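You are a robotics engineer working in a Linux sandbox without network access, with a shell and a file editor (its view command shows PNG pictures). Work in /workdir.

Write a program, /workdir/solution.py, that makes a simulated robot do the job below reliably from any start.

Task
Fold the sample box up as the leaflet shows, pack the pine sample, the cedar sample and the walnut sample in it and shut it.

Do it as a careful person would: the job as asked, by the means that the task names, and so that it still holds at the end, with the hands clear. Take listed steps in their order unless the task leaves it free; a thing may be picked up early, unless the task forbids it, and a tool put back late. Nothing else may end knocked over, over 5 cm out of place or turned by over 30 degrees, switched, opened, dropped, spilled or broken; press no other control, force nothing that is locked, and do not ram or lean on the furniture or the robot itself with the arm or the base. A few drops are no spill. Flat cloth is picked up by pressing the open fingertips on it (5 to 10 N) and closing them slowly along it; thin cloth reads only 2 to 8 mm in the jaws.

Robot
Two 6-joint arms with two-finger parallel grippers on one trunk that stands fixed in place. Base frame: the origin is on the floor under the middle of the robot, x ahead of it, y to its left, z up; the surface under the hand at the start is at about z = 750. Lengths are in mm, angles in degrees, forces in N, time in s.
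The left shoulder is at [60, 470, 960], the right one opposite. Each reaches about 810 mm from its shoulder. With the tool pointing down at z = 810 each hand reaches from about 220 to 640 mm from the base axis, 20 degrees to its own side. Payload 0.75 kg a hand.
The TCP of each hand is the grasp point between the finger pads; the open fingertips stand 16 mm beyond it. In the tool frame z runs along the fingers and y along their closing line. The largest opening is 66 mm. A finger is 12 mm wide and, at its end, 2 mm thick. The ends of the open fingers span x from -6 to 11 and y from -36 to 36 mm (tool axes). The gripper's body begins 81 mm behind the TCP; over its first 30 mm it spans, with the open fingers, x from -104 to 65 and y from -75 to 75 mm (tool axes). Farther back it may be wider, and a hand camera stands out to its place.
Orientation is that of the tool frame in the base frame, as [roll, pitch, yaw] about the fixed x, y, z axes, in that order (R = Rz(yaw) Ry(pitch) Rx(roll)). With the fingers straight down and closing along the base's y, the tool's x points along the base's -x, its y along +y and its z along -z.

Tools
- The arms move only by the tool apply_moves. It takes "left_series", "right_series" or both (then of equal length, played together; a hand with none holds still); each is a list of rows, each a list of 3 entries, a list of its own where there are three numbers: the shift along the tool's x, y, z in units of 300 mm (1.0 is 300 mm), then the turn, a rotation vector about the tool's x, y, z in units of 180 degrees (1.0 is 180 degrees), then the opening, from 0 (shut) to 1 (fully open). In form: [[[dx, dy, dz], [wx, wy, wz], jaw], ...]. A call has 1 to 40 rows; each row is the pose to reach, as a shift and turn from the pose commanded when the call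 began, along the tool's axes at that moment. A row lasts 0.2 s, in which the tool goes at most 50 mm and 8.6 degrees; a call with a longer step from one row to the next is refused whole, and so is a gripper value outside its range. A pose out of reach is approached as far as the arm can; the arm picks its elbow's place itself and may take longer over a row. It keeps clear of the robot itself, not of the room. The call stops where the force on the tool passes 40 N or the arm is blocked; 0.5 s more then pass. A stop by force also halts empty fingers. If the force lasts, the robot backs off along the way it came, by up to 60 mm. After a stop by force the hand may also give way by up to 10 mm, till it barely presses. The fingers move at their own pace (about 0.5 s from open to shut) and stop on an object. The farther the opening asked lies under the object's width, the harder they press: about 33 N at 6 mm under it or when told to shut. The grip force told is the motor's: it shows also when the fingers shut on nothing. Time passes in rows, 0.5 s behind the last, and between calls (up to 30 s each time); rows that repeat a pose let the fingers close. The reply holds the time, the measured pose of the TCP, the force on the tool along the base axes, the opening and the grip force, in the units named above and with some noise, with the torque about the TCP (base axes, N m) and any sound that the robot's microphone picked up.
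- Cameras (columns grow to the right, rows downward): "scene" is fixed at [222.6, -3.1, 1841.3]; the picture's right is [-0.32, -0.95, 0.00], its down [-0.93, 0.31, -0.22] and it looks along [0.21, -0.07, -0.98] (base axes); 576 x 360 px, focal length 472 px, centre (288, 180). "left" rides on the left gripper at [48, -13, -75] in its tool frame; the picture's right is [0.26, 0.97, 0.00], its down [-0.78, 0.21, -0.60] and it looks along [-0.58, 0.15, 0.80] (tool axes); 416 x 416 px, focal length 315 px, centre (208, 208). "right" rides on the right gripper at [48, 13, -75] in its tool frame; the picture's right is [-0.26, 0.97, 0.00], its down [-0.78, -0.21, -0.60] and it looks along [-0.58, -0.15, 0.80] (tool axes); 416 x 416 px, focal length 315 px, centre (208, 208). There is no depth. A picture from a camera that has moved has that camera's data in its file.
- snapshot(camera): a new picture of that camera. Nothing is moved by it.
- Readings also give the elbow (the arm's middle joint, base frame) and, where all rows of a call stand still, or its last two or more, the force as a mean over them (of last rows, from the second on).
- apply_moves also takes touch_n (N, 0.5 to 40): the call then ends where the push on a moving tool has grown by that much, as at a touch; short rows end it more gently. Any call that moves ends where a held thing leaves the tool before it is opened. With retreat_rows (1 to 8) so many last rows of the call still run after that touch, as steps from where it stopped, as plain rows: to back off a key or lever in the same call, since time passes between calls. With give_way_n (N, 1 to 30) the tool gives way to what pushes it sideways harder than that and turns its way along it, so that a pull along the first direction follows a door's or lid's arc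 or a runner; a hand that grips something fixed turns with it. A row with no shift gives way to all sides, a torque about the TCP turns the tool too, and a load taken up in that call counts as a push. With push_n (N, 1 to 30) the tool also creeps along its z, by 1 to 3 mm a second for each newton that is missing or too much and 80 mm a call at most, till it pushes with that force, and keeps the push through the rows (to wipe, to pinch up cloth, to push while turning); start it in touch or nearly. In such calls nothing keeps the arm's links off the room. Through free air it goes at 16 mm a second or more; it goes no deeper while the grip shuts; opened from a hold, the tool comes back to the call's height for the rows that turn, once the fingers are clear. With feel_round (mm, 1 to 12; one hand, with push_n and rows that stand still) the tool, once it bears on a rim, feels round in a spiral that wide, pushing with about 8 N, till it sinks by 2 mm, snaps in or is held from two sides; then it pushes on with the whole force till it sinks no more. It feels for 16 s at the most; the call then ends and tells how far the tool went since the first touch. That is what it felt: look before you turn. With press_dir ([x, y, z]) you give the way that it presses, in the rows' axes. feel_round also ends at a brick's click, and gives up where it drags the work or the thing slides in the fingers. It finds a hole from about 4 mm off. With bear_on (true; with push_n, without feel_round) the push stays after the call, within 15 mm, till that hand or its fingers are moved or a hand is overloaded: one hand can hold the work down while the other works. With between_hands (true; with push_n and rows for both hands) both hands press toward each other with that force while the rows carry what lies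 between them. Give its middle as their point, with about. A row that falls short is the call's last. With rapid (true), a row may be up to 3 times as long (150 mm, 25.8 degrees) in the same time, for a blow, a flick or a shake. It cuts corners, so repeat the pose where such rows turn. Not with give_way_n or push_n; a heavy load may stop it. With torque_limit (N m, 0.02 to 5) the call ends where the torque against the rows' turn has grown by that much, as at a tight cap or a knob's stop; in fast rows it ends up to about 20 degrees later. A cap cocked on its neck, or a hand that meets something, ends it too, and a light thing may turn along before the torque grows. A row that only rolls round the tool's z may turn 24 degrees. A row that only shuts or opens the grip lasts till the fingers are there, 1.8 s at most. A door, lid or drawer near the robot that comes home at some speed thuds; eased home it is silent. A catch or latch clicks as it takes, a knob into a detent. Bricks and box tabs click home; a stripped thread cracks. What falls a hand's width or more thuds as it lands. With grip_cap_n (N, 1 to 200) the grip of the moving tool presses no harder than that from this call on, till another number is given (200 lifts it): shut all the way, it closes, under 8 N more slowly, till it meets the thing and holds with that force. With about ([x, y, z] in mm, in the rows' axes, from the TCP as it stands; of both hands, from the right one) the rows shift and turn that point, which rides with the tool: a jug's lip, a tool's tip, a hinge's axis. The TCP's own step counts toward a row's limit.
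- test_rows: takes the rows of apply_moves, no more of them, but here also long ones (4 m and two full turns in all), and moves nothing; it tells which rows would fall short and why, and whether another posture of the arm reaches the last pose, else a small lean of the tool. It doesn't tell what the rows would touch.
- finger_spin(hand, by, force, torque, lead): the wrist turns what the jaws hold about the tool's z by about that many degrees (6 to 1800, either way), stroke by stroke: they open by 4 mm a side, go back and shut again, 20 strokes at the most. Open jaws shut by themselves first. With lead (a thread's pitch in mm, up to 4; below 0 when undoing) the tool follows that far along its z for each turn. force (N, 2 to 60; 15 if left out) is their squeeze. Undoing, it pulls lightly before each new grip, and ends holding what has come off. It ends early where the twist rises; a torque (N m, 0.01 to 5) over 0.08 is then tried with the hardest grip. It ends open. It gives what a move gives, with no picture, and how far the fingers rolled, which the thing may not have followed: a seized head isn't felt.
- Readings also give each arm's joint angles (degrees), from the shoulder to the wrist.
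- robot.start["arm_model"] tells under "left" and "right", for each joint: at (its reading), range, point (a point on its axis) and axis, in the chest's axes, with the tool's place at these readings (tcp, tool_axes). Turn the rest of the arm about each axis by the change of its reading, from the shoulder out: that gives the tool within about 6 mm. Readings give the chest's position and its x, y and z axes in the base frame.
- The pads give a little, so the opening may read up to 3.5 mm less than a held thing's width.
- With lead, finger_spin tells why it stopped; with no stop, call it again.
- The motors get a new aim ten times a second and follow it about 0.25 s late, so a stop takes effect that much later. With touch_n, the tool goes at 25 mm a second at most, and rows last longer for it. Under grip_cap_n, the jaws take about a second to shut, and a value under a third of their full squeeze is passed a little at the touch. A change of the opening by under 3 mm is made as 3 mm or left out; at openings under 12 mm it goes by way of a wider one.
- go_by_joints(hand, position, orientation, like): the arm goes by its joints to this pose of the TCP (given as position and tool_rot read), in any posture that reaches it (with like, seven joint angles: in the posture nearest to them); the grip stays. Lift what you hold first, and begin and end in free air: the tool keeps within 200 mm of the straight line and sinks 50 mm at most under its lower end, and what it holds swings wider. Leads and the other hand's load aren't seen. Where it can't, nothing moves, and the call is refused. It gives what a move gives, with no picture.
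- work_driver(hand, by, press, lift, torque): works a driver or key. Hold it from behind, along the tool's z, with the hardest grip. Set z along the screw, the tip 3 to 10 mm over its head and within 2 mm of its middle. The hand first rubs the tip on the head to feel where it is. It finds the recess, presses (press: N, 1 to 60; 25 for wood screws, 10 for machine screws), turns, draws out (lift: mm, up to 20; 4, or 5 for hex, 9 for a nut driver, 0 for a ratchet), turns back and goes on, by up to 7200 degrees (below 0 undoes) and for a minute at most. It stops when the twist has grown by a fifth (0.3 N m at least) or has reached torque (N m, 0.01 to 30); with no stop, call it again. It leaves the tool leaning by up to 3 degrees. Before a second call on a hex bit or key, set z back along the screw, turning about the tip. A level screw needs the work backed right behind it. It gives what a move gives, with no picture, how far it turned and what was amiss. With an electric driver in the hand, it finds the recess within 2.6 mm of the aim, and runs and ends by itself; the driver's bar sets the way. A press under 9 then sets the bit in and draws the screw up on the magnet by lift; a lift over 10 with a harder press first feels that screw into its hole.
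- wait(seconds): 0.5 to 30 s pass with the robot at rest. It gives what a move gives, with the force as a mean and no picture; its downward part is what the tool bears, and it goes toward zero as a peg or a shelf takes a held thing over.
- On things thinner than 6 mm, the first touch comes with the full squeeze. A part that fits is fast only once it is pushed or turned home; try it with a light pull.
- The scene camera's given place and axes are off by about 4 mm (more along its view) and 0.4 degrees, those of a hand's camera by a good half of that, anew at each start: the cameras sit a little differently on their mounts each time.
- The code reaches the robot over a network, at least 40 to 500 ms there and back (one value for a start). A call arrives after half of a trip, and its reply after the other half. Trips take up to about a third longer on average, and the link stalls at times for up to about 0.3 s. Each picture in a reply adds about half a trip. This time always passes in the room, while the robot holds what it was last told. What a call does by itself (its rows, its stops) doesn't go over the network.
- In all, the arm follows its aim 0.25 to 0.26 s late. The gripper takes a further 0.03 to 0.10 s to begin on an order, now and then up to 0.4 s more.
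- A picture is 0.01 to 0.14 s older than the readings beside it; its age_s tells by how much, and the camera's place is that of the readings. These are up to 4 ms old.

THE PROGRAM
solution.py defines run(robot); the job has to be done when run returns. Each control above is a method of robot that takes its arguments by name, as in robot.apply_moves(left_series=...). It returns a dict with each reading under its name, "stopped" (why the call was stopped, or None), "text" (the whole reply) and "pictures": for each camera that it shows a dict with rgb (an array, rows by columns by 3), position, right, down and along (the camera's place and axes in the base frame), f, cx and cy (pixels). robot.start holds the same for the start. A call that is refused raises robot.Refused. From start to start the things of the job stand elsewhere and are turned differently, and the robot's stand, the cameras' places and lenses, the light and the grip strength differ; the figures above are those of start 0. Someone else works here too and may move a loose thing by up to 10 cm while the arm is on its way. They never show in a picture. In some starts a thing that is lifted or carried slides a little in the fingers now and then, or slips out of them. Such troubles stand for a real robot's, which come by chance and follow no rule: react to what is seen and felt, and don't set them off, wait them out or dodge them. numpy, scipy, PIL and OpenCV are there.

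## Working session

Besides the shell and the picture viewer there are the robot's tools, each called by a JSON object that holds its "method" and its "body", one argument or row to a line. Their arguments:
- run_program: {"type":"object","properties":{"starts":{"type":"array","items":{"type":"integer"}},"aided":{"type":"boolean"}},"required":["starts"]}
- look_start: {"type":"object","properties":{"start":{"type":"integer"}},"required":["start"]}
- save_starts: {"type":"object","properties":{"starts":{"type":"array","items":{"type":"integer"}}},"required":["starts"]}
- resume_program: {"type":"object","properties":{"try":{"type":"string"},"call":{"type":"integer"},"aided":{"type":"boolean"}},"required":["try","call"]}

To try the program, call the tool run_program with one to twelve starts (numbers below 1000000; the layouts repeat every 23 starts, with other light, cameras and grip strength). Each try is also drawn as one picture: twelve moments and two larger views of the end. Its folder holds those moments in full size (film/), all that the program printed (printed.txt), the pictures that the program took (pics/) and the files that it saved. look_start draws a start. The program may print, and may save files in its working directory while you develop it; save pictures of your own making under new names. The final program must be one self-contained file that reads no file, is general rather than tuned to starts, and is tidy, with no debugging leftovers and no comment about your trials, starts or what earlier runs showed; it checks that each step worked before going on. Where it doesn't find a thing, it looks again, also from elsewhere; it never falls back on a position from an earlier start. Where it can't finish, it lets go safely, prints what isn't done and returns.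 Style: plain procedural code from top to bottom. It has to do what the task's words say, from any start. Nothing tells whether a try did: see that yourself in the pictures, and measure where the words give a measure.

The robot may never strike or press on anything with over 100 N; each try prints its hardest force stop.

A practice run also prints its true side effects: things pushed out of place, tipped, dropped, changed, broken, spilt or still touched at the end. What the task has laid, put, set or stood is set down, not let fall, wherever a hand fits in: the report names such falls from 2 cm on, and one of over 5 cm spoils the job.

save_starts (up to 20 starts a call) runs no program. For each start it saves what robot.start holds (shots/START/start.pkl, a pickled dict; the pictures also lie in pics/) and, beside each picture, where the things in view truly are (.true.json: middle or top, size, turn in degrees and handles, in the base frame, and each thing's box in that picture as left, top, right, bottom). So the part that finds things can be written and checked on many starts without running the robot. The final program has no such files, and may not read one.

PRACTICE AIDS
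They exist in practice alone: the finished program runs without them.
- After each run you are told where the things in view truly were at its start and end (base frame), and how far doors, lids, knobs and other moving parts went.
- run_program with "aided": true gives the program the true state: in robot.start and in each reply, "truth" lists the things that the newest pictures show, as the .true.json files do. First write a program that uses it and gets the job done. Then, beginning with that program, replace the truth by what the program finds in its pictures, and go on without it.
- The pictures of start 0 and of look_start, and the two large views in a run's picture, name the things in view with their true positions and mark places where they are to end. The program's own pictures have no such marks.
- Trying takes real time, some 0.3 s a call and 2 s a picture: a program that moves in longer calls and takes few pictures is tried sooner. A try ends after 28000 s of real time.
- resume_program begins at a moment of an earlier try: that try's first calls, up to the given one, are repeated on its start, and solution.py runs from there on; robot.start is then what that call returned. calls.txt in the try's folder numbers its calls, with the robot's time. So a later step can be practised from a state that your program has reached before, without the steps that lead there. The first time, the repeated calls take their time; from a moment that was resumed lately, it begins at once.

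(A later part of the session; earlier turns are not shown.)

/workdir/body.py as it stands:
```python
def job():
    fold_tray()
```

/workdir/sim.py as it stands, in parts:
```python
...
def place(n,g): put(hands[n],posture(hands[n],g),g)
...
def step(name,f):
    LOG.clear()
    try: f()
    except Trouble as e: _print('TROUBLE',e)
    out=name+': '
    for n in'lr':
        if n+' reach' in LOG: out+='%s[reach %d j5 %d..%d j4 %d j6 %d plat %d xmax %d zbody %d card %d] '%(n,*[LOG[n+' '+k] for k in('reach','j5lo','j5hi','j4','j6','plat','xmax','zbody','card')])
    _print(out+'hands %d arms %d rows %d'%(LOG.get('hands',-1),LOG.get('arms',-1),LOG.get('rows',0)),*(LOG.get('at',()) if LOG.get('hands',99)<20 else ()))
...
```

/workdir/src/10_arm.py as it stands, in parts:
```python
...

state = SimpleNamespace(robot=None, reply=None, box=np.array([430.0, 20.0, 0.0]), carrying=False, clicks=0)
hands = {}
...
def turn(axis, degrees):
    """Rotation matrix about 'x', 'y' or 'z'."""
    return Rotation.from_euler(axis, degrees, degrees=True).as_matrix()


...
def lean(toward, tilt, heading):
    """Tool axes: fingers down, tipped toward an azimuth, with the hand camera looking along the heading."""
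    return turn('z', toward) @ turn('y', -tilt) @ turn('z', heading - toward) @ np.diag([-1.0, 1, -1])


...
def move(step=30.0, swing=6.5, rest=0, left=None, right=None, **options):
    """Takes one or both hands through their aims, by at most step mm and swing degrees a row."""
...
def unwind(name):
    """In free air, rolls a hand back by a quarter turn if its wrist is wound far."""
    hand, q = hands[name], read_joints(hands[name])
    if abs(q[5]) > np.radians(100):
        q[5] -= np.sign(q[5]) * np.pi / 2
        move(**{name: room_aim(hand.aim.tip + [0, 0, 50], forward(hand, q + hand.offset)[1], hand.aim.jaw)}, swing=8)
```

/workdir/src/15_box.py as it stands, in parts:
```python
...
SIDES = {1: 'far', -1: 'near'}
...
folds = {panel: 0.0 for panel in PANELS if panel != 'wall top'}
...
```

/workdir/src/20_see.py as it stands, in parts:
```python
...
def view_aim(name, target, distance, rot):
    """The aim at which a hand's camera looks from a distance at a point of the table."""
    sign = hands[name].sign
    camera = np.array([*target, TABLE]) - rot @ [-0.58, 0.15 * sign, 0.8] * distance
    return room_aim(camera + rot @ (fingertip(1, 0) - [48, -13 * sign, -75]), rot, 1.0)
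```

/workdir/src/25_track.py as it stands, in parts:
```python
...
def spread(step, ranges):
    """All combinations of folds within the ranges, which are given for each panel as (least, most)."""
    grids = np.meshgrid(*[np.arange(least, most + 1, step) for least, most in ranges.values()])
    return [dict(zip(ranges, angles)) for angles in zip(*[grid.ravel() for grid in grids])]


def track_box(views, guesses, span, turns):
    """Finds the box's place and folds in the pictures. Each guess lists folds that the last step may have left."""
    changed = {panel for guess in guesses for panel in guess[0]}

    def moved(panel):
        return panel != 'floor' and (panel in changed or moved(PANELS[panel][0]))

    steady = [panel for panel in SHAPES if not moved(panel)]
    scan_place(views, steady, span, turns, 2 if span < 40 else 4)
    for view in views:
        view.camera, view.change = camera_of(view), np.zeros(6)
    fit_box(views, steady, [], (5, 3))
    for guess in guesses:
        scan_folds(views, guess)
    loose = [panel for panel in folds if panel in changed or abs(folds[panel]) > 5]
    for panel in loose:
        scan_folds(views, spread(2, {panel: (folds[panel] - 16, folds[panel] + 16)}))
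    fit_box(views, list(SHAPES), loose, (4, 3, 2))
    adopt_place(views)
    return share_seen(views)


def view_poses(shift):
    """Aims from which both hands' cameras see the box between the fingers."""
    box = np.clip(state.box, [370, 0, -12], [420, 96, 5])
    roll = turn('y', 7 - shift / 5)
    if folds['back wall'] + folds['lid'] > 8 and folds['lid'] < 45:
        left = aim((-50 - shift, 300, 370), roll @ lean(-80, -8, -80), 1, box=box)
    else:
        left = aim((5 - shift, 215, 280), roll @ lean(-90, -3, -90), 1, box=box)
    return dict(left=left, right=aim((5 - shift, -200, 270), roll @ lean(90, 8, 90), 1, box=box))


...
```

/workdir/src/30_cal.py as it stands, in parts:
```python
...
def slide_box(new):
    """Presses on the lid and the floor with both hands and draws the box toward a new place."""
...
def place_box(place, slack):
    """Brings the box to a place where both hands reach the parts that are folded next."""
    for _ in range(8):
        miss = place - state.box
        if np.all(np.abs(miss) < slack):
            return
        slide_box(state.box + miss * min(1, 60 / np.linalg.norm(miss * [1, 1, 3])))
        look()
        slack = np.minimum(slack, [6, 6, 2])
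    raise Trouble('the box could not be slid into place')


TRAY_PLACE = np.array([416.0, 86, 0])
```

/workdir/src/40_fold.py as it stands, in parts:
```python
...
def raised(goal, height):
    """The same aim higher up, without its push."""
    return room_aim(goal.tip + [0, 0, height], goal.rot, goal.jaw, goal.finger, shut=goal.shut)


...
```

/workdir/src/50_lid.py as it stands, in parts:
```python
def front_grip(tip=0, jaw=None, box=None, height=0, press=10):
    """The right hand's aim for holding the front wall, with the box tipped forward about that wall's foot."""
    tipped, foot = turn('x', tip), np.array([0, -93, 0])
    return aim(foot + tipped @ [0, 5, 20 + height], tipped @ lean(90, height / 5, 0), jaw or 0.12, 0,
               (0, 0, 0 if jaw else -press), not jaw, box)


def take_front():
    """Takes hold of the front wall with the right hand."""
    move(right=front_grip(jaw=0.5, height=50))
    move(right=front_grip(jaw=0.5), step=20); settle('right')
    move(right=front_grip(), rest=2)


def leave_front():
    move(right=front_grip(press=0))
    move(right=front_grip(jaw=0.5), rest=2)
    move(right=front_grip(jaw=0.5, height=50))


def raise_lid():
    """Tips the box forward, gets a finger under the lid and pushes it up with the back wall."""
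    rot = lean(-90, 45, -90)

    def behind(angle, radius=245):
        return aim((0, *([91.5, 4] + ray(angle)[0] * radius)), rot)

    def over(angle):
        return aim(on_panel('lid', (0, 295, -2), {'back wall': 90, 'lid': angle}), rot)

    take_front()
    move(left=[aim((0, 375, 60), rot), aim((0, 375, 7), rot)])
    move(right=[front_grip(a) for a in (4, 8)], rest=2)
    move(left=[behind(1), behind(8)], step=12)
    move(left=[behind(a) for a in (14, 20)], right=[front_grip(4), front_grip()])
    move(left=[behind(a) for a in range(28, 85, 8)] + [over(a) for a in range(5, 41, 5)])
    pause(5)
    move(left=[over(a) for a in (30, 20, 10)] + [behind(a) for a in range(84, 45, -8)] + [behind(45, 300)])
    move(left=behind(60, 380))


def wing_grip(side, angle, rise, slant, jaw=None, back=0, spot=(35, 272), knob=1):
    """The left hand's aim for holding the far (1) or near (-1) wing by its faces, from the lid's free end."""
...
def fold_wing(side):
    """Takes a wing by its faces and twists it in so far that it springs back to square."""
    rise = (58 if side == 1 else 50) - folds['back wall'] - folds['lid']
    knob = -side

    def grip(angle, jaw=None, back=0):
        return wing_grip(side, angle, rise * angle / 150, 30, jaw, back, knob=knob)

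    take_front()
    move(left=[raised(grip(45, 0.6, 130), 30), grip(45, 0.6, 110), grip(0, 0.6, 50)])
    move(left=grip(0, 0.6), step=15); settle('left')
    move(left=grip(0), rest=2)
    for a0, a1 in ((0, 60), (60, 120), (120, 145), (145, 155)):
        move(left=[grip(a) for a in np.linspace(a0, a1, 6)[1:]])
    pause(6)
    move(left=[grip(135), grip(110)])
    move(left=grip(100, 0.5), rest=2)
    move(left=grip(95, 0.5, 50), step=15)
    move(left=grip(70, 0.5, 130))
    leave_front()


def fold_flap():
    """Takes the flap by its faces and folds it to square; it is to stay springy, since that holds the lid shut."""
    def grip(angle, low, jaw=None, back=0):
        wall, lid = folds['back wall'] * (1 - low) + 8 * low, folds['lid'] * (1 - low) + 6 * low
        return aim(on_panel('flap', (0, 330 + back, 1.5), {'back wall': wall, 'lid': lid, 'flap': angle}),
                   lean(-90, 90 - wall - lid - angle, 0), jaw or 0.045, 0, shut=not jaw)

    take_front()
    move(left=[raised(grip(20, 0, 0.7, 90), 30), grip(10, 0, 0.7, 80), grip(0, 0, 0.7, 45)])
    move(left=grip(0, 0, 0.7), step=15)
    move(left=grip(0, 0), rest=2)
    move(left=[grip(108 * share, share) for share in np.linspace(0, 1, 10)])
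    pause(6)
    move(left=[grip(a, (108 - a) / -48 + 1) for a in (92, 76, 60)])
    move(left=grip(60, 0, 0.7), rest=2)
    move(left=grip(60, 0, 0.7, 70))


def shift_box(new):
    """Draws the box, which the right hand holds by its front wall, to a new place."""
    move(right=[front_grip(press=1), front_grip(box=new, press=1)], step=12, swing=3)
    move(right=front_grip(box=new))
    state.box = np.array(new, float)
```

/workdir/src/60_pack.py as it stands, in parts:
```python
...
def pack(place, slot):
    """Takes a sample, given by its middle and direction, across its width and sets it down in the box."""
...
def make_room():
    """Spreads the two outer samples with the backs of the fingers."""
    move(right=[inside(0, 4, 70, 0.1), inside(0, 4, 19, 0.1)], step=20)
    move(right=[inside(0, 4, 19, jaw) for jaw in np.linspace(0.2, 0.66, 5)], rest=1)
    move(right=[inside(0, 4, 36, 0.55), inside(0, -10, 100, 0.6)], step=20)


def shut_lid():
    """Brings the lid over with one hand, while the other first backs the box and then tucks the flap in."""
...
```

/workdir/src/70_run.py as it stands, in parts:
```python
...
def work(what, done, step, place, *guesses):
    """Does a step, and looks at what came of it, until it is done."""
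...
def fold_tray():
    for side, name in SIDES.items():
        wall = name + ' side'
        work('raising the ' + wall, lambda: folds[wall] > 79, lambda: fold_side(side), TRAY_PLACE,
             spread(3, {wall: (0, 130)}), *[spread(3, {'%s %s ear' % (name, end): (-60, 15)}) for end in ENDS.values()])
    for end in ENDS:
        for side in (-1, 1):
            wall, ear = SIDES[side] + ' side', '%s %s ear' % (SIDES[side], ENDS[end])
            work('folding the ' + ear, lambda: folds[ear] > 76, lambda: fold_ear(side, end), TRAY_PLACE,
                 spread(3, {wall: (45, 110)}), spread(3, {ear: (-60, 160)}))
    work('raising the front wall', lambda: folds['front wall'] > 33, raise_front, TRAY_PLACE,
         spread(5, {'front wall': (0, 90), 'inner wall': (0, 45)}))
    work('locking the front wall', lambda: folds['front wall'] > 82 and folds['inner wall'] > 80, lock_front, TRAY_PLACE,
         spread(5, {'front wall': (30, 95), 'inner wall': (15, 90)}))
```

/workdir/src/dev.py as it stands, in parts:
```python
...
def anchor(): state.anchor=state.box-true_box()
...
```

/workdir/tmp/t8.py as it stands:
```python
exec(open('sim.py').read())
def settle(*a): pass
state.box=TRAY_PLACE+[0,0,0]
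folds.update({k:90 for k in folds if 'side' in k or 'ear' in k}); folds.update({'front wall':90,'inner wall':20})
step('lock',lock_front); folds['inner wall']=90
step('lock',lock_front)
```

```bash
cd /workdir; python3 - <<'E'
s=open('src/10_arm.py').read()
s=s.replace("carrying=False, clicks=0)","carrying=False, clicks=0,\n                        fixed=[])")
open('src/10_arm.py','w').write(s)
s=open('src/25_track.py').read()
s=s.replace("if panel in changed or abs(folds[panel]) > 5]","if (panel in changed or abs(folds[panel]) > 5) and panel not in state.fixed]")
s=s.replace("    if folds['back wall'] + folds['lid'] > 8 and folds['lid'] < 45:","    if state.fixed:")
open('src/25_track.py','w').write(s)

s=open('src/50_lid.py').read()
s=s.replace("""    move(right=front_grip(), rest=2)
""","""    move(right=front_grip(), rest=2)
    check_grip('right')
""")
s=s.replace("""    move(left=behind(60, 380))
""","""    move(left=behind(60, 380))
    leave_front()
""")
s=s.replace("""    move(left=grip(0), rest=2)
    for a0, a1 in ((0, 60), (60, 120), (120, 145), (145, 155)):
        move(left=[grip(a) for a in np.linspace(a0, a1, 6)[1:]])
""","""    move(left=grip(now), rest=2)
    check_grip('left')
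    move(left=[grip(a) for a in np.linspace(now, 155, 20)[1:]])
""")
s=s.replace("""    move(left=[raised(grip(45, 0.6, 130), 30), grip(45, 0.6, 110), grip(0, 0.6, 50)])
    move(left=grip(0, 0.6), step=15); settle('left')""","""    move(left=[raised(grip(max(45, now), 0.6, 130), 30), grip(max(45, now), 0.6, 110), grip(now, 0.6, 50)])
    move(left=grip(now, 0.6), step=15)
    settle('left')""")
s=s.replace("""    knob = -side

    def grip(angle, jaw=None, back=0):
        return wing_grip(side, angle, rise * angle / 150, 30, jaw, back, knob=knob)
""","""    now = folds[SIDES[side] + ' wing']

    def grip(angle, jaw=None, back=0):
        return wing_grip(side, angle, rise * (angle - now) / (150 - now), 30, jaw, back, knob=-side)
""")
s=s.replace("""    move(left=grip(0, 0), rest=2)
""","""    move(left=grip(0, 0), rest=2)
    check_grip('left')
""")
s=s.replace("""    move(left=grip(60, 0, 0.7, 70))
""","""    move(left=grip(60, 0, 0.7, 70))
    leave_front()
""")
a=s.index('def shift_box')
s=s[:a]+'''def shift_box(new):
    """Takes the box by its front wall and draws it to a new place."""
    take_front()
    move(right=[front_grip(press=1), front_grip(box=new, press=1)], step=12, swing=3)
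    move(right=front_grip(box=new))
    state.box = np.array(new, float)
    leave_front()
'''
s=s.replace("    move(right=front_grip(jaw=0.5), step=20); settle('right')","    move(right=front_grip(jaw=0.5), step=20)\n    settle('right')")
s=s.replace("tipped @ lean(90, height / 5, 0)","tipped @ turn('x', height / 8) @ lean(0, 12, 0)")
open('src/50_lid.py','w').write(s)

s=open('src/30_cal.py').read()
s=s.replace("""        slide_box(state.box + miss * min(1, 60 / np.linalg.norm(miss * [1, 1, 3])))
""","""        if state.fixed:
            shift_box(place)
        else:
            slide_box(state.box + miss * min(1, 60 / np.linalg.norm(miss * [1, 1, 3])))
""")
s=s.replace("[6, 6, 2])","[6, 6, 2.5])")
s+='''WING_PLACE = np.array([407.0, 60, 10])
PACK_PLACE = np.array([396.0, 40, 0])
'''
open('src/30_cal.py','w').write(s)

s=open('src/70_run.py').read()
a=s.index("    work('locking")
s=s[:a]+'''    work('locking the front wall', lambda: folds['front wall'] > 82 and (state.clicks > 1 or folds['inner wall'] > 84),
         lock_front, TRAY_PLACE, spread(5, {'front wall': (30, 95), 'inner wall': (15, 90)}))
    state.fixed = ['far side', 'near side', 'far front ear', 'near front ear', 'front wall', 'inner wall']
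    folds.update(dict.fromkeys(state.fixed, 90.0))


def fold_lid():
    lid = spread(4, {'back wall': (0, 64), 'lid': (0, 36)})
    work('raising the lid', lambda: folds['back wall'] > 25 or folds['far wing'] > 40, raise_lid, TRAY_PLACE, lid)
    for side, name in SIDES.items():
        wing = name + ' wing'
        work('folding the ' + wing, lambda: folds[wing] > 82, lambda: fold_wing(side), WING_PLACE,
             lid, spread(4, {wing: (-8, 120)}), spread(4, {'flap': (-32, 32)}))
    work('folding the flap', lambda: folds['flap'] > 45, fold_flap, WING_PLACE, lid, spread(4, {'flap': (-32, 100)}))
'''
s=s.replace("    work('raising the front wall'","    work('raising the front wall'")
open('src/70_run.py','w').write(s)
open('body.py','w').write('''def job():
    state.clicks=2
    fold_tray(); fold_lid()
    place_box(PACK_PLACE,[8,8,3])
    for t in((400,-260),(520,-260)):
        move(right=view_aim('right',t,400,lean(0,0,20)),step=40,swing=8); take_view('right')
    record('samples')
    for k,slot in(('pine',38),('cedar',-38),('walnut',0)):
        state.step=k
        if k=='walnut': make_room(); look()
        s=state.samples[k]; pack([s[0]+state.anchor[0],s[1]+state.anchor[1],s[3]],slot); look()
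    shut_lid(); look(spread(4,{'back wall':(70,94),'lid':(50,94)}))
''')
open('tmp/t9.py','w').write('''exec(open('sim.py').read())
def settle(*a): pass
def check_grip(*a): pass
def take_view(*a): pass
def record(*a): pass
def look(*a): unwind("left"); unwind("right"); move(**view_poses(0), step=40, swing=8)
import sys
d=np.array([float(x) for x in sys.argv[1:4]])
state.box=TRAY_PLACE+d; state.fixed=[1]
folds.update({k:90 for k in folds if 'side' in k or 'ear' in k}); folds.update({'front wall':90,'inner wall':90})
look()
step('lid',raise_lid); folds.update({'back wall':41,'lid':17}); step('shift',lambda:(look(),shift_box(WING_PLACE+d),look()))
for side in (1,-1):
    step('wing',lambda:fold_wing(side)); folds['far wing' if side==1 else 'near wing']=88; step('look',look)
step('flap',fold_flap); folds.update({'back wall':8,'lid':15,'flap':58}); step('shift',lambda:(look(),shift_box(PACK_PLACE+d),look()))
step('pack',lambda:(pack([571,-342,-80],38),make_room(),look()))
step('shut',shut_lid); folds.update({'back wall':90,'lid':90}); step('look',look)
''')
E
python3 tmp/t9.py 0 0 0; python3 mk.py runs/070_start9/state_299.pkl
```

```text
lid: l[reach 491 j5 47..106 j4 53 j6 146 plat 148 xmax 446 zbody 20 card 73] r[reach 569 j5 51..95 j4 11 j6 60 plat 153 xmax 406 zbody 83 card 34] hands 24 arms 69 rows 100
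shift: l[reach 514 j5 92..114 j4 40 j6 94 plat 250 xmax 208 zbody 356 card 196] r[reach 576 j5 55..100 j4 11 j6 60 plat 153 xmax 415 zbody 86 card 34] hands 286 arms 304 rows 59
wing: l[reach 568 j5 24..115 j4 36 j6 88 plat 121 xmax 509 zbody 162 card 1] r[reach 564 j5 55..95 j4 10 j6 49 plat 156 xmax 415 zbody 86 card 34] hands 136 arms 141 rows 109
look: l[reach 527 j5 100..114 j4 6 j6 51 plat 220 xmax 281 zbody 357 card 151] r[reach 571 j5 56..100 j4 10 j6 55 plat 160 xmax 372 zbody 152 card 104] hands 252 arms 279 rows 11
wing: l[reach 500 j5 62..114 j4 36 j6 154 plat 91 xmax 287 zbody 166 card 0] r[reach 564 j5 55..95 j4 10 j6 49 plat 156 xmax 415 zbody 86 card 34] hands 162 arms 164 rows 105
look: l[reach 501 j5 80..114 j4 8 j6 124 plat 196 xmax 110 zbody 355 card 161] r[reach 571 j5 56..100 j4 10 j6 55 plat 160 xmax 372 zbody 152 card 104] hands 255 arms 259 rows 23
flap: l[reach 526 j5 54..113 j4 36 j6 58 plat 114 xmax 377 zbody 104 card 1] r[reach 564 j5 55..95 j4 10 j6 49 plat 156 xmax 415 zbody 86 card 34] hands 134 arms 140 rows 83
shift: l[reach 518 j5 105..114 j4 16 j6 54 plat 181 xmax 245 zbody 319 card 253] r[reach 571 j5 51..100 j4 12 j6 61 plat 133 xmax 415 zbody 86 card 34] hands 154 arms 167 rows 60
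pack: l[reach 514 j5 114..114 j4 3 j6 54 plat 282 xmax 125 zbody 453 card 336] r[reach 584 j5 49..93 j4 23 j6 104 plat 140 xmax 591 zbody 70 card 21] hands 230 arms 269 rows 88
shut: l[reach 507 j5 36..112 j4 85 j6 59 plat 153 xmax 442 zbody 42 card 27] r[reach 521 j5 36..85 j4 87 j6 131 plat 140 xmax 418 zbody 30 card 72] hands 96 arms 169 rows 126
look: l[reach 514 j5 63..114 j4 14 j6 54 plat 154 xmax 325 zbody 233 card 186] r[reach 537 j5 42..93 j4 56 j6 88 plat 142 xmax 323 zbody 170 card 149] hands 129 arms 202 rows 11
```

{"method": "resume_program", "body": {
  "try": "070_start9",
  "call": 299,
  "aided": true
}}

```text
start 9: the program ran to its end; ended at 897 s after 232 calls; force stops 0; side effects: none; picture: runs/071_start9/film.png
truly, at the start (base frame, mm): sample box middle [429.0, -27.0, 751.0], turned 6.0 degrees; pine sample middle [336.0, -298.0, 763.0], turned -63.0 degrees; sample box inside top [429.0, -26.0, 753.0], turned 6.0 degrees; cedar sample middle [478.0, -308.0, 763.0], turned -90.0 degrees; walnut sample middle [557.0, -262.0, 763.0], turned -119.0 degrees; sample box left side middle [318.0, -39.0, 751.0], turned to 0.0 degrees (shut 90.0, open 0.0); sample box left back ear middle [306.0, 77.0, 751.0], turned to 0.0 degrees (shut 90.0, open 0.0); sample box back wall middle [417.0, 89.0, 751.0], turned to -0.0 degrees (shut 90.0, open 0.0); sample box left front ear middle [330.0, -156.0, 751.0], turned to -0.0 degrees (shut 90.0, open 0.0); sample box left lid wing middle [304.0, 194.0, 751.0], turned to 0.0 degrees (shut 90.0, open 0.0); sample box front wall middle [441.0, -144.0, 751.0], turned to -0.0 degrees (shut 90.0, open 0.0); sample box lid middle [406.0, 201.0, 751.0], turned to 0.0 degrees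 (shut 90.0, open 0.0); sample box right side middle [541.0, -16.0, 751.0], turned to 0.0 degrees (shut 90.0, open 0.0); sample box right back ear middle [529.0, 100.0, 751.0], turned to 0.0 degrees (shut 90.0, open 0.0); sample box wall top middle [444.0, -173.0, 751.0], turned to -0.0 degrees (shut 90.0, open 0.0); sample box inner wall middle [447.0, -201.0, 751.0], turned to 0.0 degrees (shut 90.0, open 0.0)
truly, at the end (base frame, mm): sample box wall top middle [401.0, -43.0, 802.0], turned to 91.1 degrees (shut 90.0, open 0.0); sample box lid flap middle [401.0, -35.0, 788.0], turned to 88.5 degrees (shut 90.0, open 0.0); sample box front wall middle [401.0, -46.0, 777.0], turned to 89.5 degrees (shut 90.0, open 0.0); sample box lid middle [401.0, 53.0, 806.0], turned to 90.4 degrees (shut 90.0, open 0.0); sample box left lid wing middle [319.0, 49.0, 786.0], turned to 87.8 degrees (shut 90.0, open 0.0); sample box right side middle [488.0, 45.0, 777.0], turned to 90.3 degrees (shut 90.0, open 0.0); sample box left side middle [315.0, 46.0, 777.0], turned to 89.3 degrees (shut 90.0, open 0.0); sample box back wall middle [401.0, 138.0, 777.0], turned to 87.3 degrees (shut 90.0, open 0.0)
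truly, parts that move: sample box left side turns from 90 (shut) to 0 (open) degrees: 0 at the start, 0 to 90.1 on the way, 89.3 at the end; sample box left back ear turns from 90 (shut) to 0 (open) degrees: 0 at the start, 0 to 93.7 on the way, 89.4 at the end; sample box back wall turns from 90 (shut) to 0 (open) degrees: -0 at the start, -0.1 to 90.6 on the way, 87.3 at the end; sample box left front ear turns from 90 (shut) to 0 (open) degrees: -0 at the start, -0 to 90.9 on the way, 89.6 at the end; sample box left lid wing turns from 90 (shut) to 0 (open) degrees: 0 at the start, 0 to 148.9 on the way, 87.8 at the end; sample box front wall turns from 90 (shut) to 0 (open) degrees: -0 at the start, -0 to 90.5 on the way, 89.5 at the end; sample box lid turns from 90 (shut) to 0 (open) degrees: 0 at the start, -1.2 to 90.7 on the way, 90.4 at the end; sample box right side turns from 90 (shut) to 0 (open) degrees: 0 at the start, 0 to 90.5 on the way, 90.3 at the end
319 ftnfe 0.88 420,94,2  nfe=117(90)
338 rtl 0.90 422,96,2  ffe=90 nfe=90 bw=41 l=17
351 ftfw 0.90 405,61,10  
377 ftfw 0.89 404,62,10  fw=89
402 ftnw 0.89 403,65,11  bw=35 nw=86
422 ftf 0.87 404,67,10  bw=4 l=22(15) f=46(58)
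436 ftf 0.89 396,40,0  l=19(14) f=51(58)
463 p 0.89 396,40,0  l=19(14) f=52(58)
483 c 0.89 396,40,0  l=20(14) f=48(58)
490 w 0.89 396,40,0  nbe=95 l=20(14) f=48(58)
512 w 0.89 396,40,0  l=21(14) f=46(58)
531 w 0.87 402,46,0  nbe=85 bw=90 l=86(90) f=62(88) fw=96(88)
```

```bash
cd /workdir; ls; wc -l src/*.py body.py; cat src/10_arm.py src/15_box.py
```

```text
bak
body.py
kin.py
lib0.py
mk.py
mont.py
off.py
p.sh
pics
rect.py
runs
shots
showlog.py
showrec.py
sim.py
solution.py
src
start0
tmp
trk.py
vis.py
  298 src/10_arm.py
   46 src/15_box.py
  161 src/20_see.py
  302 src/25_track.py
   90 src/30_cal.py
  235 src/40_fold.py
  108 src/50_lid.py
   71 src/60_pack.py
   65 src/70_run.py
  123 src/dev.py
   12 body.py
 1511 total
"""Folds the sample box, packs the three wood samples in it and shuts it."""
import re
from types import SimpleNamespace

import cv2
import numpy as np
from scipy import ndimage
from scipy.optimize import least_squares
from scipy.spatial import cKDTree
from scipy.spatial.transform import Rotation

TABLE = 750.0
JOINTS = [0, 1, 3, 4, 5, 6]                              # the readings that belong to real joints
SPRING = np.array([82.0, 250, 220, 30, 70, 21])          # N m / rad
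LAG = np.radians([0.24, 0.72, 0.52, 0.2, 0.17, 0.35])      # by which friction keeps each joint behind
SAG = np.radians([0.0, 0.16, 0.13, 0.0, 0.0, 0.0])       # per N m of the arm's own weight
OPENING = 66.0

state = SimpleNamespace(robot=None, reply=None, box=np.array([430.0, 20.0, 0.0]), carrying=False, clicks=0,
                        fixed=[])
hands = {}


class Trouble(Exception):
    """A step did not work."""


# ---------------------------------------------------------------- geometry

def turn(axis, degrees):
    """Rotation matrix about 'x', 'y' or 'z'."""
    return Rotation.from_euler(axis, degrees, degrees=True).as_matrix()


def spin(vector):
    """Rotation matrix of a rotation vector."""
    return cv2.Rodrigues(np.asarray(vector, float))[0]


def rotvec(matrix):
    return Rotation.from_matrix(matrix).as_rotvec()


def lean(toward, tilt, heading):
    """Tool axes: fingers down, tipped toward an azimuth, with the hand camera looking along the heading."""
    return turn('z', toward) @ turn('y', -tilt) @ turn('z', heading - toward) @ np.diag([-1.0, 1, -1])


def box_frame(box=None):
    x, y, yaw = state.box if box is None else box
    return np.array([x, y, TABLE]), turn('z', yaw)


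# ---------------------------------------------------------------- arm model

def forward(hand, q):
    """TCP, tool axes, Jacobian and joint points for the joint angles q."""
    rot, shift, axes, points = np.eye(3), np.zeros(3), [], []
    for axis, point, angle in zip(hand.axes, hand.points, q - hand.zero):
        axes.append(rot @ axis)
        points.append(rot @ point + shift)
        joint = spin(axis * angle)
        shift = shift + rot @ (point - joint @ point)
        rot = rot @ joint
    axes, points, tcp = np.array(axes), np.array(points), rot @ hand.tcp + shift
    return tcp, rot @ hand.tool, np.vstack([np.cross(axes, tcp - points).T, axes.T]), points


def inverse(hand, tcp, rot, q):
    """Joint angles for a tool pose, found from q on, and what is left of the distance."""
    weight = np.array([1, 1, 1, 200, 200, 200.0])
    for _ in range(60):
        p, r, jacobian, _ = forward(hand, q)
        miss = np.r_[tcp - p, rotvec(rot @ r.T)] * weight
        if np.linalg.norm(miss) < 0.02:
            break
        jacobian = jacobian * weight[:, None]
        step = np.linalg.solve(jacobian.T @ jacobian + 4 * np.eye(6), jacobian.T @ miss)
        q = q + step * min(1, 0.3 / np.abs(step).max())
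    return q, np.linalg.norm(miss)


def own_weight(hand, q):
    """Torque of the arm's weight at each joint, in N m."""
    tcp, rot, jacobian, p = forward(hand, q)
    torque = np.zeros(6)
    for centre, mass, last in ((0.4 * p[1] + 0.6 * p[2], 0.8, 1), (0.6 * p[2] + 0.4 * p[4], 0.35, 2),
                               (0.15 * p[2] + 0.85 * p[4], 0.4, 3), (tcp - 125 * rot[:, 2], 0.8, 5)):
        moments = np.cross(centre - p[:last + 1], [0, 0, -9.81e-3 * mass])
        torque[:last + 1] += (moments * jacobian[3:, :last + 1].T).sum(1)
    return torque


def make_hand(name, start):
    model, chest = start['arm_model'][name], np.array([0, 0, 960.0])
    axes = np.array(model['axis'])[JOINTS]
    u, _, v = np.linalg.svd(np.array(model['tool_axes']).T)
    return SimpleNamespace(
        name=name, sign=1 if name == 'left' else -1, zero=np.radians(model['at'])[JOINTS],
        axes=axes / np.linalg.norm(axes, axis=1)[:, None], points=np.array(model['point'])[JOINTS] + chest,
        tcp=np.array(model['tcp']) + chest, tool=u @ v, limits=np.radians(model['range'])[JOINTS],
        offset=np.zeros(6), mount=np.zeros(6), bias=np.zeros(6), drag=np.zeros(6), order=None, aim=None)


def read_pose(hand):
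    rot = Rotation.from_euler('xyz', state.reply[hand.name + '_tool_rot'], degrees=True).as_matrix()
    return np.array(state.reply[hand.name + '_position'], float), rot


def read_joints(hand):
    return inverse(hand, *read_pose(hand), np.radians(state.reply[hand.name + '_joint angles'])[JOINTS])[0]


def fingertip(jaw, finger):
    """The end of a finger in tool axes; finger is -1 or 1, or 0 for the point between the two."""
    return np.array([2.8, finger * jaw * OPENING / 2, 16.0])


def tip_now(hand, finger=0):
    """Where a fingertip truly is, in the box's frame."""
    tcp, rot, _, _ = forward(hand, read_joints(hand) + hand.offset)
    origin, axes = box_frame()
    return (tcp + rot @ fingertip(state.reply[hand.name + '_width'] / OPENING, finger) - origin) @ axes


# ---------------------------------------------------------------- motion

def room_aim(tip, rot, jaw=0.0, finger=0, push=(0, 0, 0), shut=False):
    """A place for a fingertip, with the force that it is to exert there, in the robot's base frame.

    With shut, the jaws are told to close fully, and jaw is the opening at which the work will stop them.
    """
    return SimpleNamespace(tip=np.array(tip, float), rot=rot, jaw=jaw, finger=finger, push=np.array(push, float),
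                           shut=shut)


def aim(tip, rot, jaw=0.0, finger=0, push=(0, 0, 0), shut=False, box=None):
    """The same, given in the box's frame."""
    origin, axes = box_frame(box)
    return room_aim(origin + axes @ tip, axes @ rot, jaw, finger, axes @ push, shut)


def tip_of(goal, finger):
    return goal.tip + goal.rot @ (fingertip(goal.jaw, finger) - fingertip(goal.jaw, goal.finger))


def between(a, b, share):
    start = tip_of(a, b.finger)
    return room_aim(start + (b.tip - start) * share, a.rot @ spin(rotvec(a.rot.T @ b.rot) * share),
                    a.jaw + (b.jaw - a.jaw) * share, b.finger, a.push + (b.push - a.push) * share, b.shut)


def joints_for(hand, goal, q):
    """The joint readings at which the hand truly is at the goal."""
    q, miss = inverse(hand, goal.tip - goal.rot @ fingertip(goal.jaw, goal.finger), goal.rot, q + hand.offset)
    if miss > 1:
        raise Trouble('a pose is out of the %s arm\'s reach' % hand.name)
    return q - hand.offset


def order_for(hand, goal, q):
    """The pose to command so that the soft arm, against its weight and friction, rests at q and pushes as asked."""
    jacobian = forward(hand, q)[2]
    lever = goal.rot @ fingertip(goal.jaw, goal.finger)
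    torque = (jacobian[:3].T @ goal.push + jacobian[3:].T @ np.cross(lever, goal.push)) / 1000
    return forward(hand, q + torque / SPRING - SAG * own_weight(hand, q) + LAG * hand.drag + hand.bias)[:2]


def adopt_aim(hand):
    """Takes the measured pose as the aim from which the next move begins."""
    tcp, rot, _, _ = forward(hand, read_joints(hand) + hand.offset)
    old = hand.aim or room_aim(tcp, rot, 1.0)
    hand.aim = room_aim(tcp + rot @ fingertip(old.jaw, 0), rot, old.jaw, 0, old.push, old.shut)


def holding_order(hand):
    """The commanded pose after a stop: the one that just bears the arm's weight where it is."""
    q = read_joints(hand)
    return forward(hand, q - SAG * own_weight(hand, q))[:2]


def adopt_pose(hand):
    adopt_aim(hand)
    hand.order, hand.aim.push = holding_order(hand), np.zeros(3)


def move(step=30.0, swing=6.5, rest=0, left=None, right=None, **options):
    """Takes one or both hands through their aims, by at most step mm and swing degrees a row."""
    paths = {name: list(path) if isinstance(path, (list, tuple)) else [path]
             for name, path in (('left', left), ('right', right)) if path is not None}
    goals = {name: [hands[name].aim] for name in paths}
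    for i in range(max(len(path) for path in paths.values())):
        legs = {name: (goals[name][-1], path[min(i, len(path) - 1)]) for name, path in paths.items()}
        count = max(max(np.linalg.norm(b.tip - tip_of(a, b.finger)) / step, np.linalg.norm(b.push - a.push) / 6,
                        np.degrees(np.linalg.norm(rotvec(a.rot.T @ b.rot))) / swing, 1) for a, b in legs.values())
        count = int(np.ceil(count - 1e-6))
        for name, (a, b) in legs.items():
            goals[name] += [between(a, b, k / count) for k in range(1, count + 1)]
    rows = {}
    for name in paths:
        hand, q = hands[name], read_joints(hands[name])
        rows[name] = []
        for goal in goals[name][1:] + goals[name][-1:] * rest:
            q, before = joints_for(hand, goal, q), q
            hand.drag = np.clip(hand.drag + (q - before) / np.radians(0.15), -1, 1)
            hand.bias *= np.exp(-np.abs(q - before) / np.radians(12))
            rows[name].append((order_for(hand, goal, q), goal))
    send(rows, **options)


def send(rows, **options):
    """Plays rows of (commanded pose, aim), 40 to a call. Card that slides out between the fingers doesn't end them."""
    while any(rows.values()):
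        series = {}
        for name, part in rows.items():
            p0, r0 = hands[name].order
            series[name + '_series'] = [[list((p - p0) @ r0 / 300), list(rotvec(r0.T @ r) / np.pi),
                                         0.0 if goal.shut else float(goal.jaw)] for (p, r), goal in part[:40]]
        try:
            state.reply = state.robot.apply_moves(**series, **options, **({'rapid': True} if too_long(series) else {}))
        except state.robot.Refused as refusal:
            raise Trouble('a move was refused: %s' % refusal)
        for name, part in rows.items():
            hands[name].order, hands[name].aim = part[:40][-1]
        trace(rows)
        state.clicks += state.reply['text'].count('click')
        stop, played = state.reply['stopped'], 40
        if stop and 'left the tool' in stop and not state.carrying:
            count = max(len(part) for part in rows.values())
            played = min(int(re.search(r'row (\d+)', state.reply['text']).group(1)), count - 1)
            for name, hand in hands.items():
                rows.setdefault(name, [(hand.order, hand.aim)] * count)
                hand.order = holding_order(hand)
        elif stop:
            for hand in hands.values():
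                adopt_pose(hand)
            raise Trouble('a move was stopped: %s' % stop)
        for name in rows:
            if name + ' hand out of reach' in state.reply['text']:
                adopt_pose(hands[name])
                raise Trouble('the %s hand fell short of a pose' % name)
        rows = {name: part[played:] for name, part in rows.items()}


def too_long(series):
    for rows in series.values():
        shifts = np.diff([[0, 0, 0]] + [row[0] for row in rows], axis=0) * 300
        turns = Rotation.from_rotvec(np.array([[0, 0, 0]] + [row[1] for row in rows]) * np.pi)
        if np.linalg.norm(shifts, axis=1).max() > 49 or np.degrees((turns[:-1].inv() * turns[1:]).magnitude()).max() > 8.5:
            return True
    return False


def settle(*names, within=1.5, tries=4):
    """In free air, corrects the hands until their fingertips are where they were aimed."""
    for _ in range(tries):
        todo = {}
        for name in names:
            hand, q = hands[name], read_joints(hands[name])
            miss = joints_for(hand, hand.aim, q) - q
            if np.linalg.norm(forward(hand, q)[2][:3] @ miss) > within:
                hand.bias += miss * np.where(miss * hand.drag > 0, 0.9, 0.3)
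                todo[name] = hand.aim
        if not todo:
            break
        move(**todo)


def posture(hand, goal):
    """The joint readings for a goal with the elbow up and the wrist unwound."""
    facing = np.arctan2(hand.sign * 470 - goal.tip[1], goal.tip[0] - 60) * hand.sign
    heading = np.arctan2(-goal.rot[1, 0], -goal.rot[0, 0])
    roll = (heading * hand.sign + facing + np.pi) % (2 * np.pi) - np.pi
    return joints_for(hand, goal, np.array([facing, 0.4, 1.5, 0, 1.2, roll]))


def travel(name, goal):
    """Goes by the joints, through free air; this also tells the program which pose is commanded."""
    hand = hands[name]
    q = posture(hand, goal)
    hand.drag, hand.bias = np.sign(q - read_joints(hand)), np.zeros(6)
    tcp, rot = order_for(hand, goal, q)
    try:
        state.reply = state.robot.go_by_joints(
            hand=name, position=list(tcp), orientation=list(Rotation.from_matrix(rot).as_euler('xyz', degrees=True)),
            like=list(np.degrees(np.insert(q, 2, 0))))
    except state.robot.Refused as refusal:
        raise Trouble('a move was refused: %s' % refusal)
    hand.order, hand.aim = (tcp, rot), goal
    trace({name: 0})


def unwind(name):
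    """In free air, rolls a hand back by a quarter turn if its wrist is wound far."""
    hand, q = hands[name], read_joints(hands[name])
    if abs(q[5]) > np.radians(100):
        q[5] -= np.sign(q[5]) * np.pi / 2
        move(**{name: room_aim(hand.aim.tip + [0, 0, 50], forward(hand, q + hand.offset)[1], hand.aim.jaw)}, swing=8)


# ---------------------------------------------------------------- the box

# panel: (the panel that it hangs on, the direction in which it lies when flat, how far out its crease runs)
PANELS = {
    'far side': ('floor', 0, 86.5), 'near side': ('floor', 180, 86.5),
    'far front ear': ('far side', -90, 88), 'near front ear': ('near side', -90, 88),
    'far back ear': ('far side', 90, 88), 'near back ear': ('near side', 90, 88),
    'front wall': ('floor', -90, 91.5), 'wall top': ('front wall', -90, 142.6), 'inner wall': ('wall top', -90, 149.5),
    'back wall': ('floor', 90, 91.5), 'lid': ('back wall', 90, 142.6), 'flap': ('lid', 90, 316),
    'far wing': ('lid', 0, 81.6), 'near wing': ('lid', 180, 81.6)}
SIDES = {1: 'far', -1: 'near'}
ENDS = {1: 'back', -1: 'front'}

# how far each panel is folded, in degrees; the narrow wall top is taken to be folded as far as the inner wall
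folds = {panel: 0.0 for panel in PANELS if panel != 'wall top'}


def ray(angle):
    """Unit vectors along and across a direction in a plane."""
    along = np.array([np.cos(np.radians(angle)), np.sin(np.radians(angle))])
    return along, np.array([-along[1], along[0]])


def all_frames(angles):
    """For each panel, the shift and turn that take its points from the flat blank to their place in the box's frame."""
    frames = {'floor': (np.zeros(3), np.eye(3))}
    for panel, (parent, outward, distance) in PANELS.items():
        out, axis = ray(outward)
        angle = np.radians(angles.get(panel, angles['inner wall']))
        hinge, fold = np.array([*out * distance, 1.5]), spin(np.array([*-axis, 0]) * angle)
        origin, axes = frames[parent]
        frames[panel] = origin + axes @ (hinge - fold @ hinge), axes @ fold
    return frames


def panel_frame(panel, angles):
    return all_frames(angles)[panel]


def on_panel(panel, point, angle=None):
    """Where a point of the flat blank is; angle, a number for this panel or a dict for several, overrides the folds."""
    changes = angle if isinstance(angle, dict) else {} if angle is None else {panel: angle}
    origin, axes = panel_frame(panel, {**folds, **changes})
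    return origin + np.asarray(point, float) @ axes.T
```

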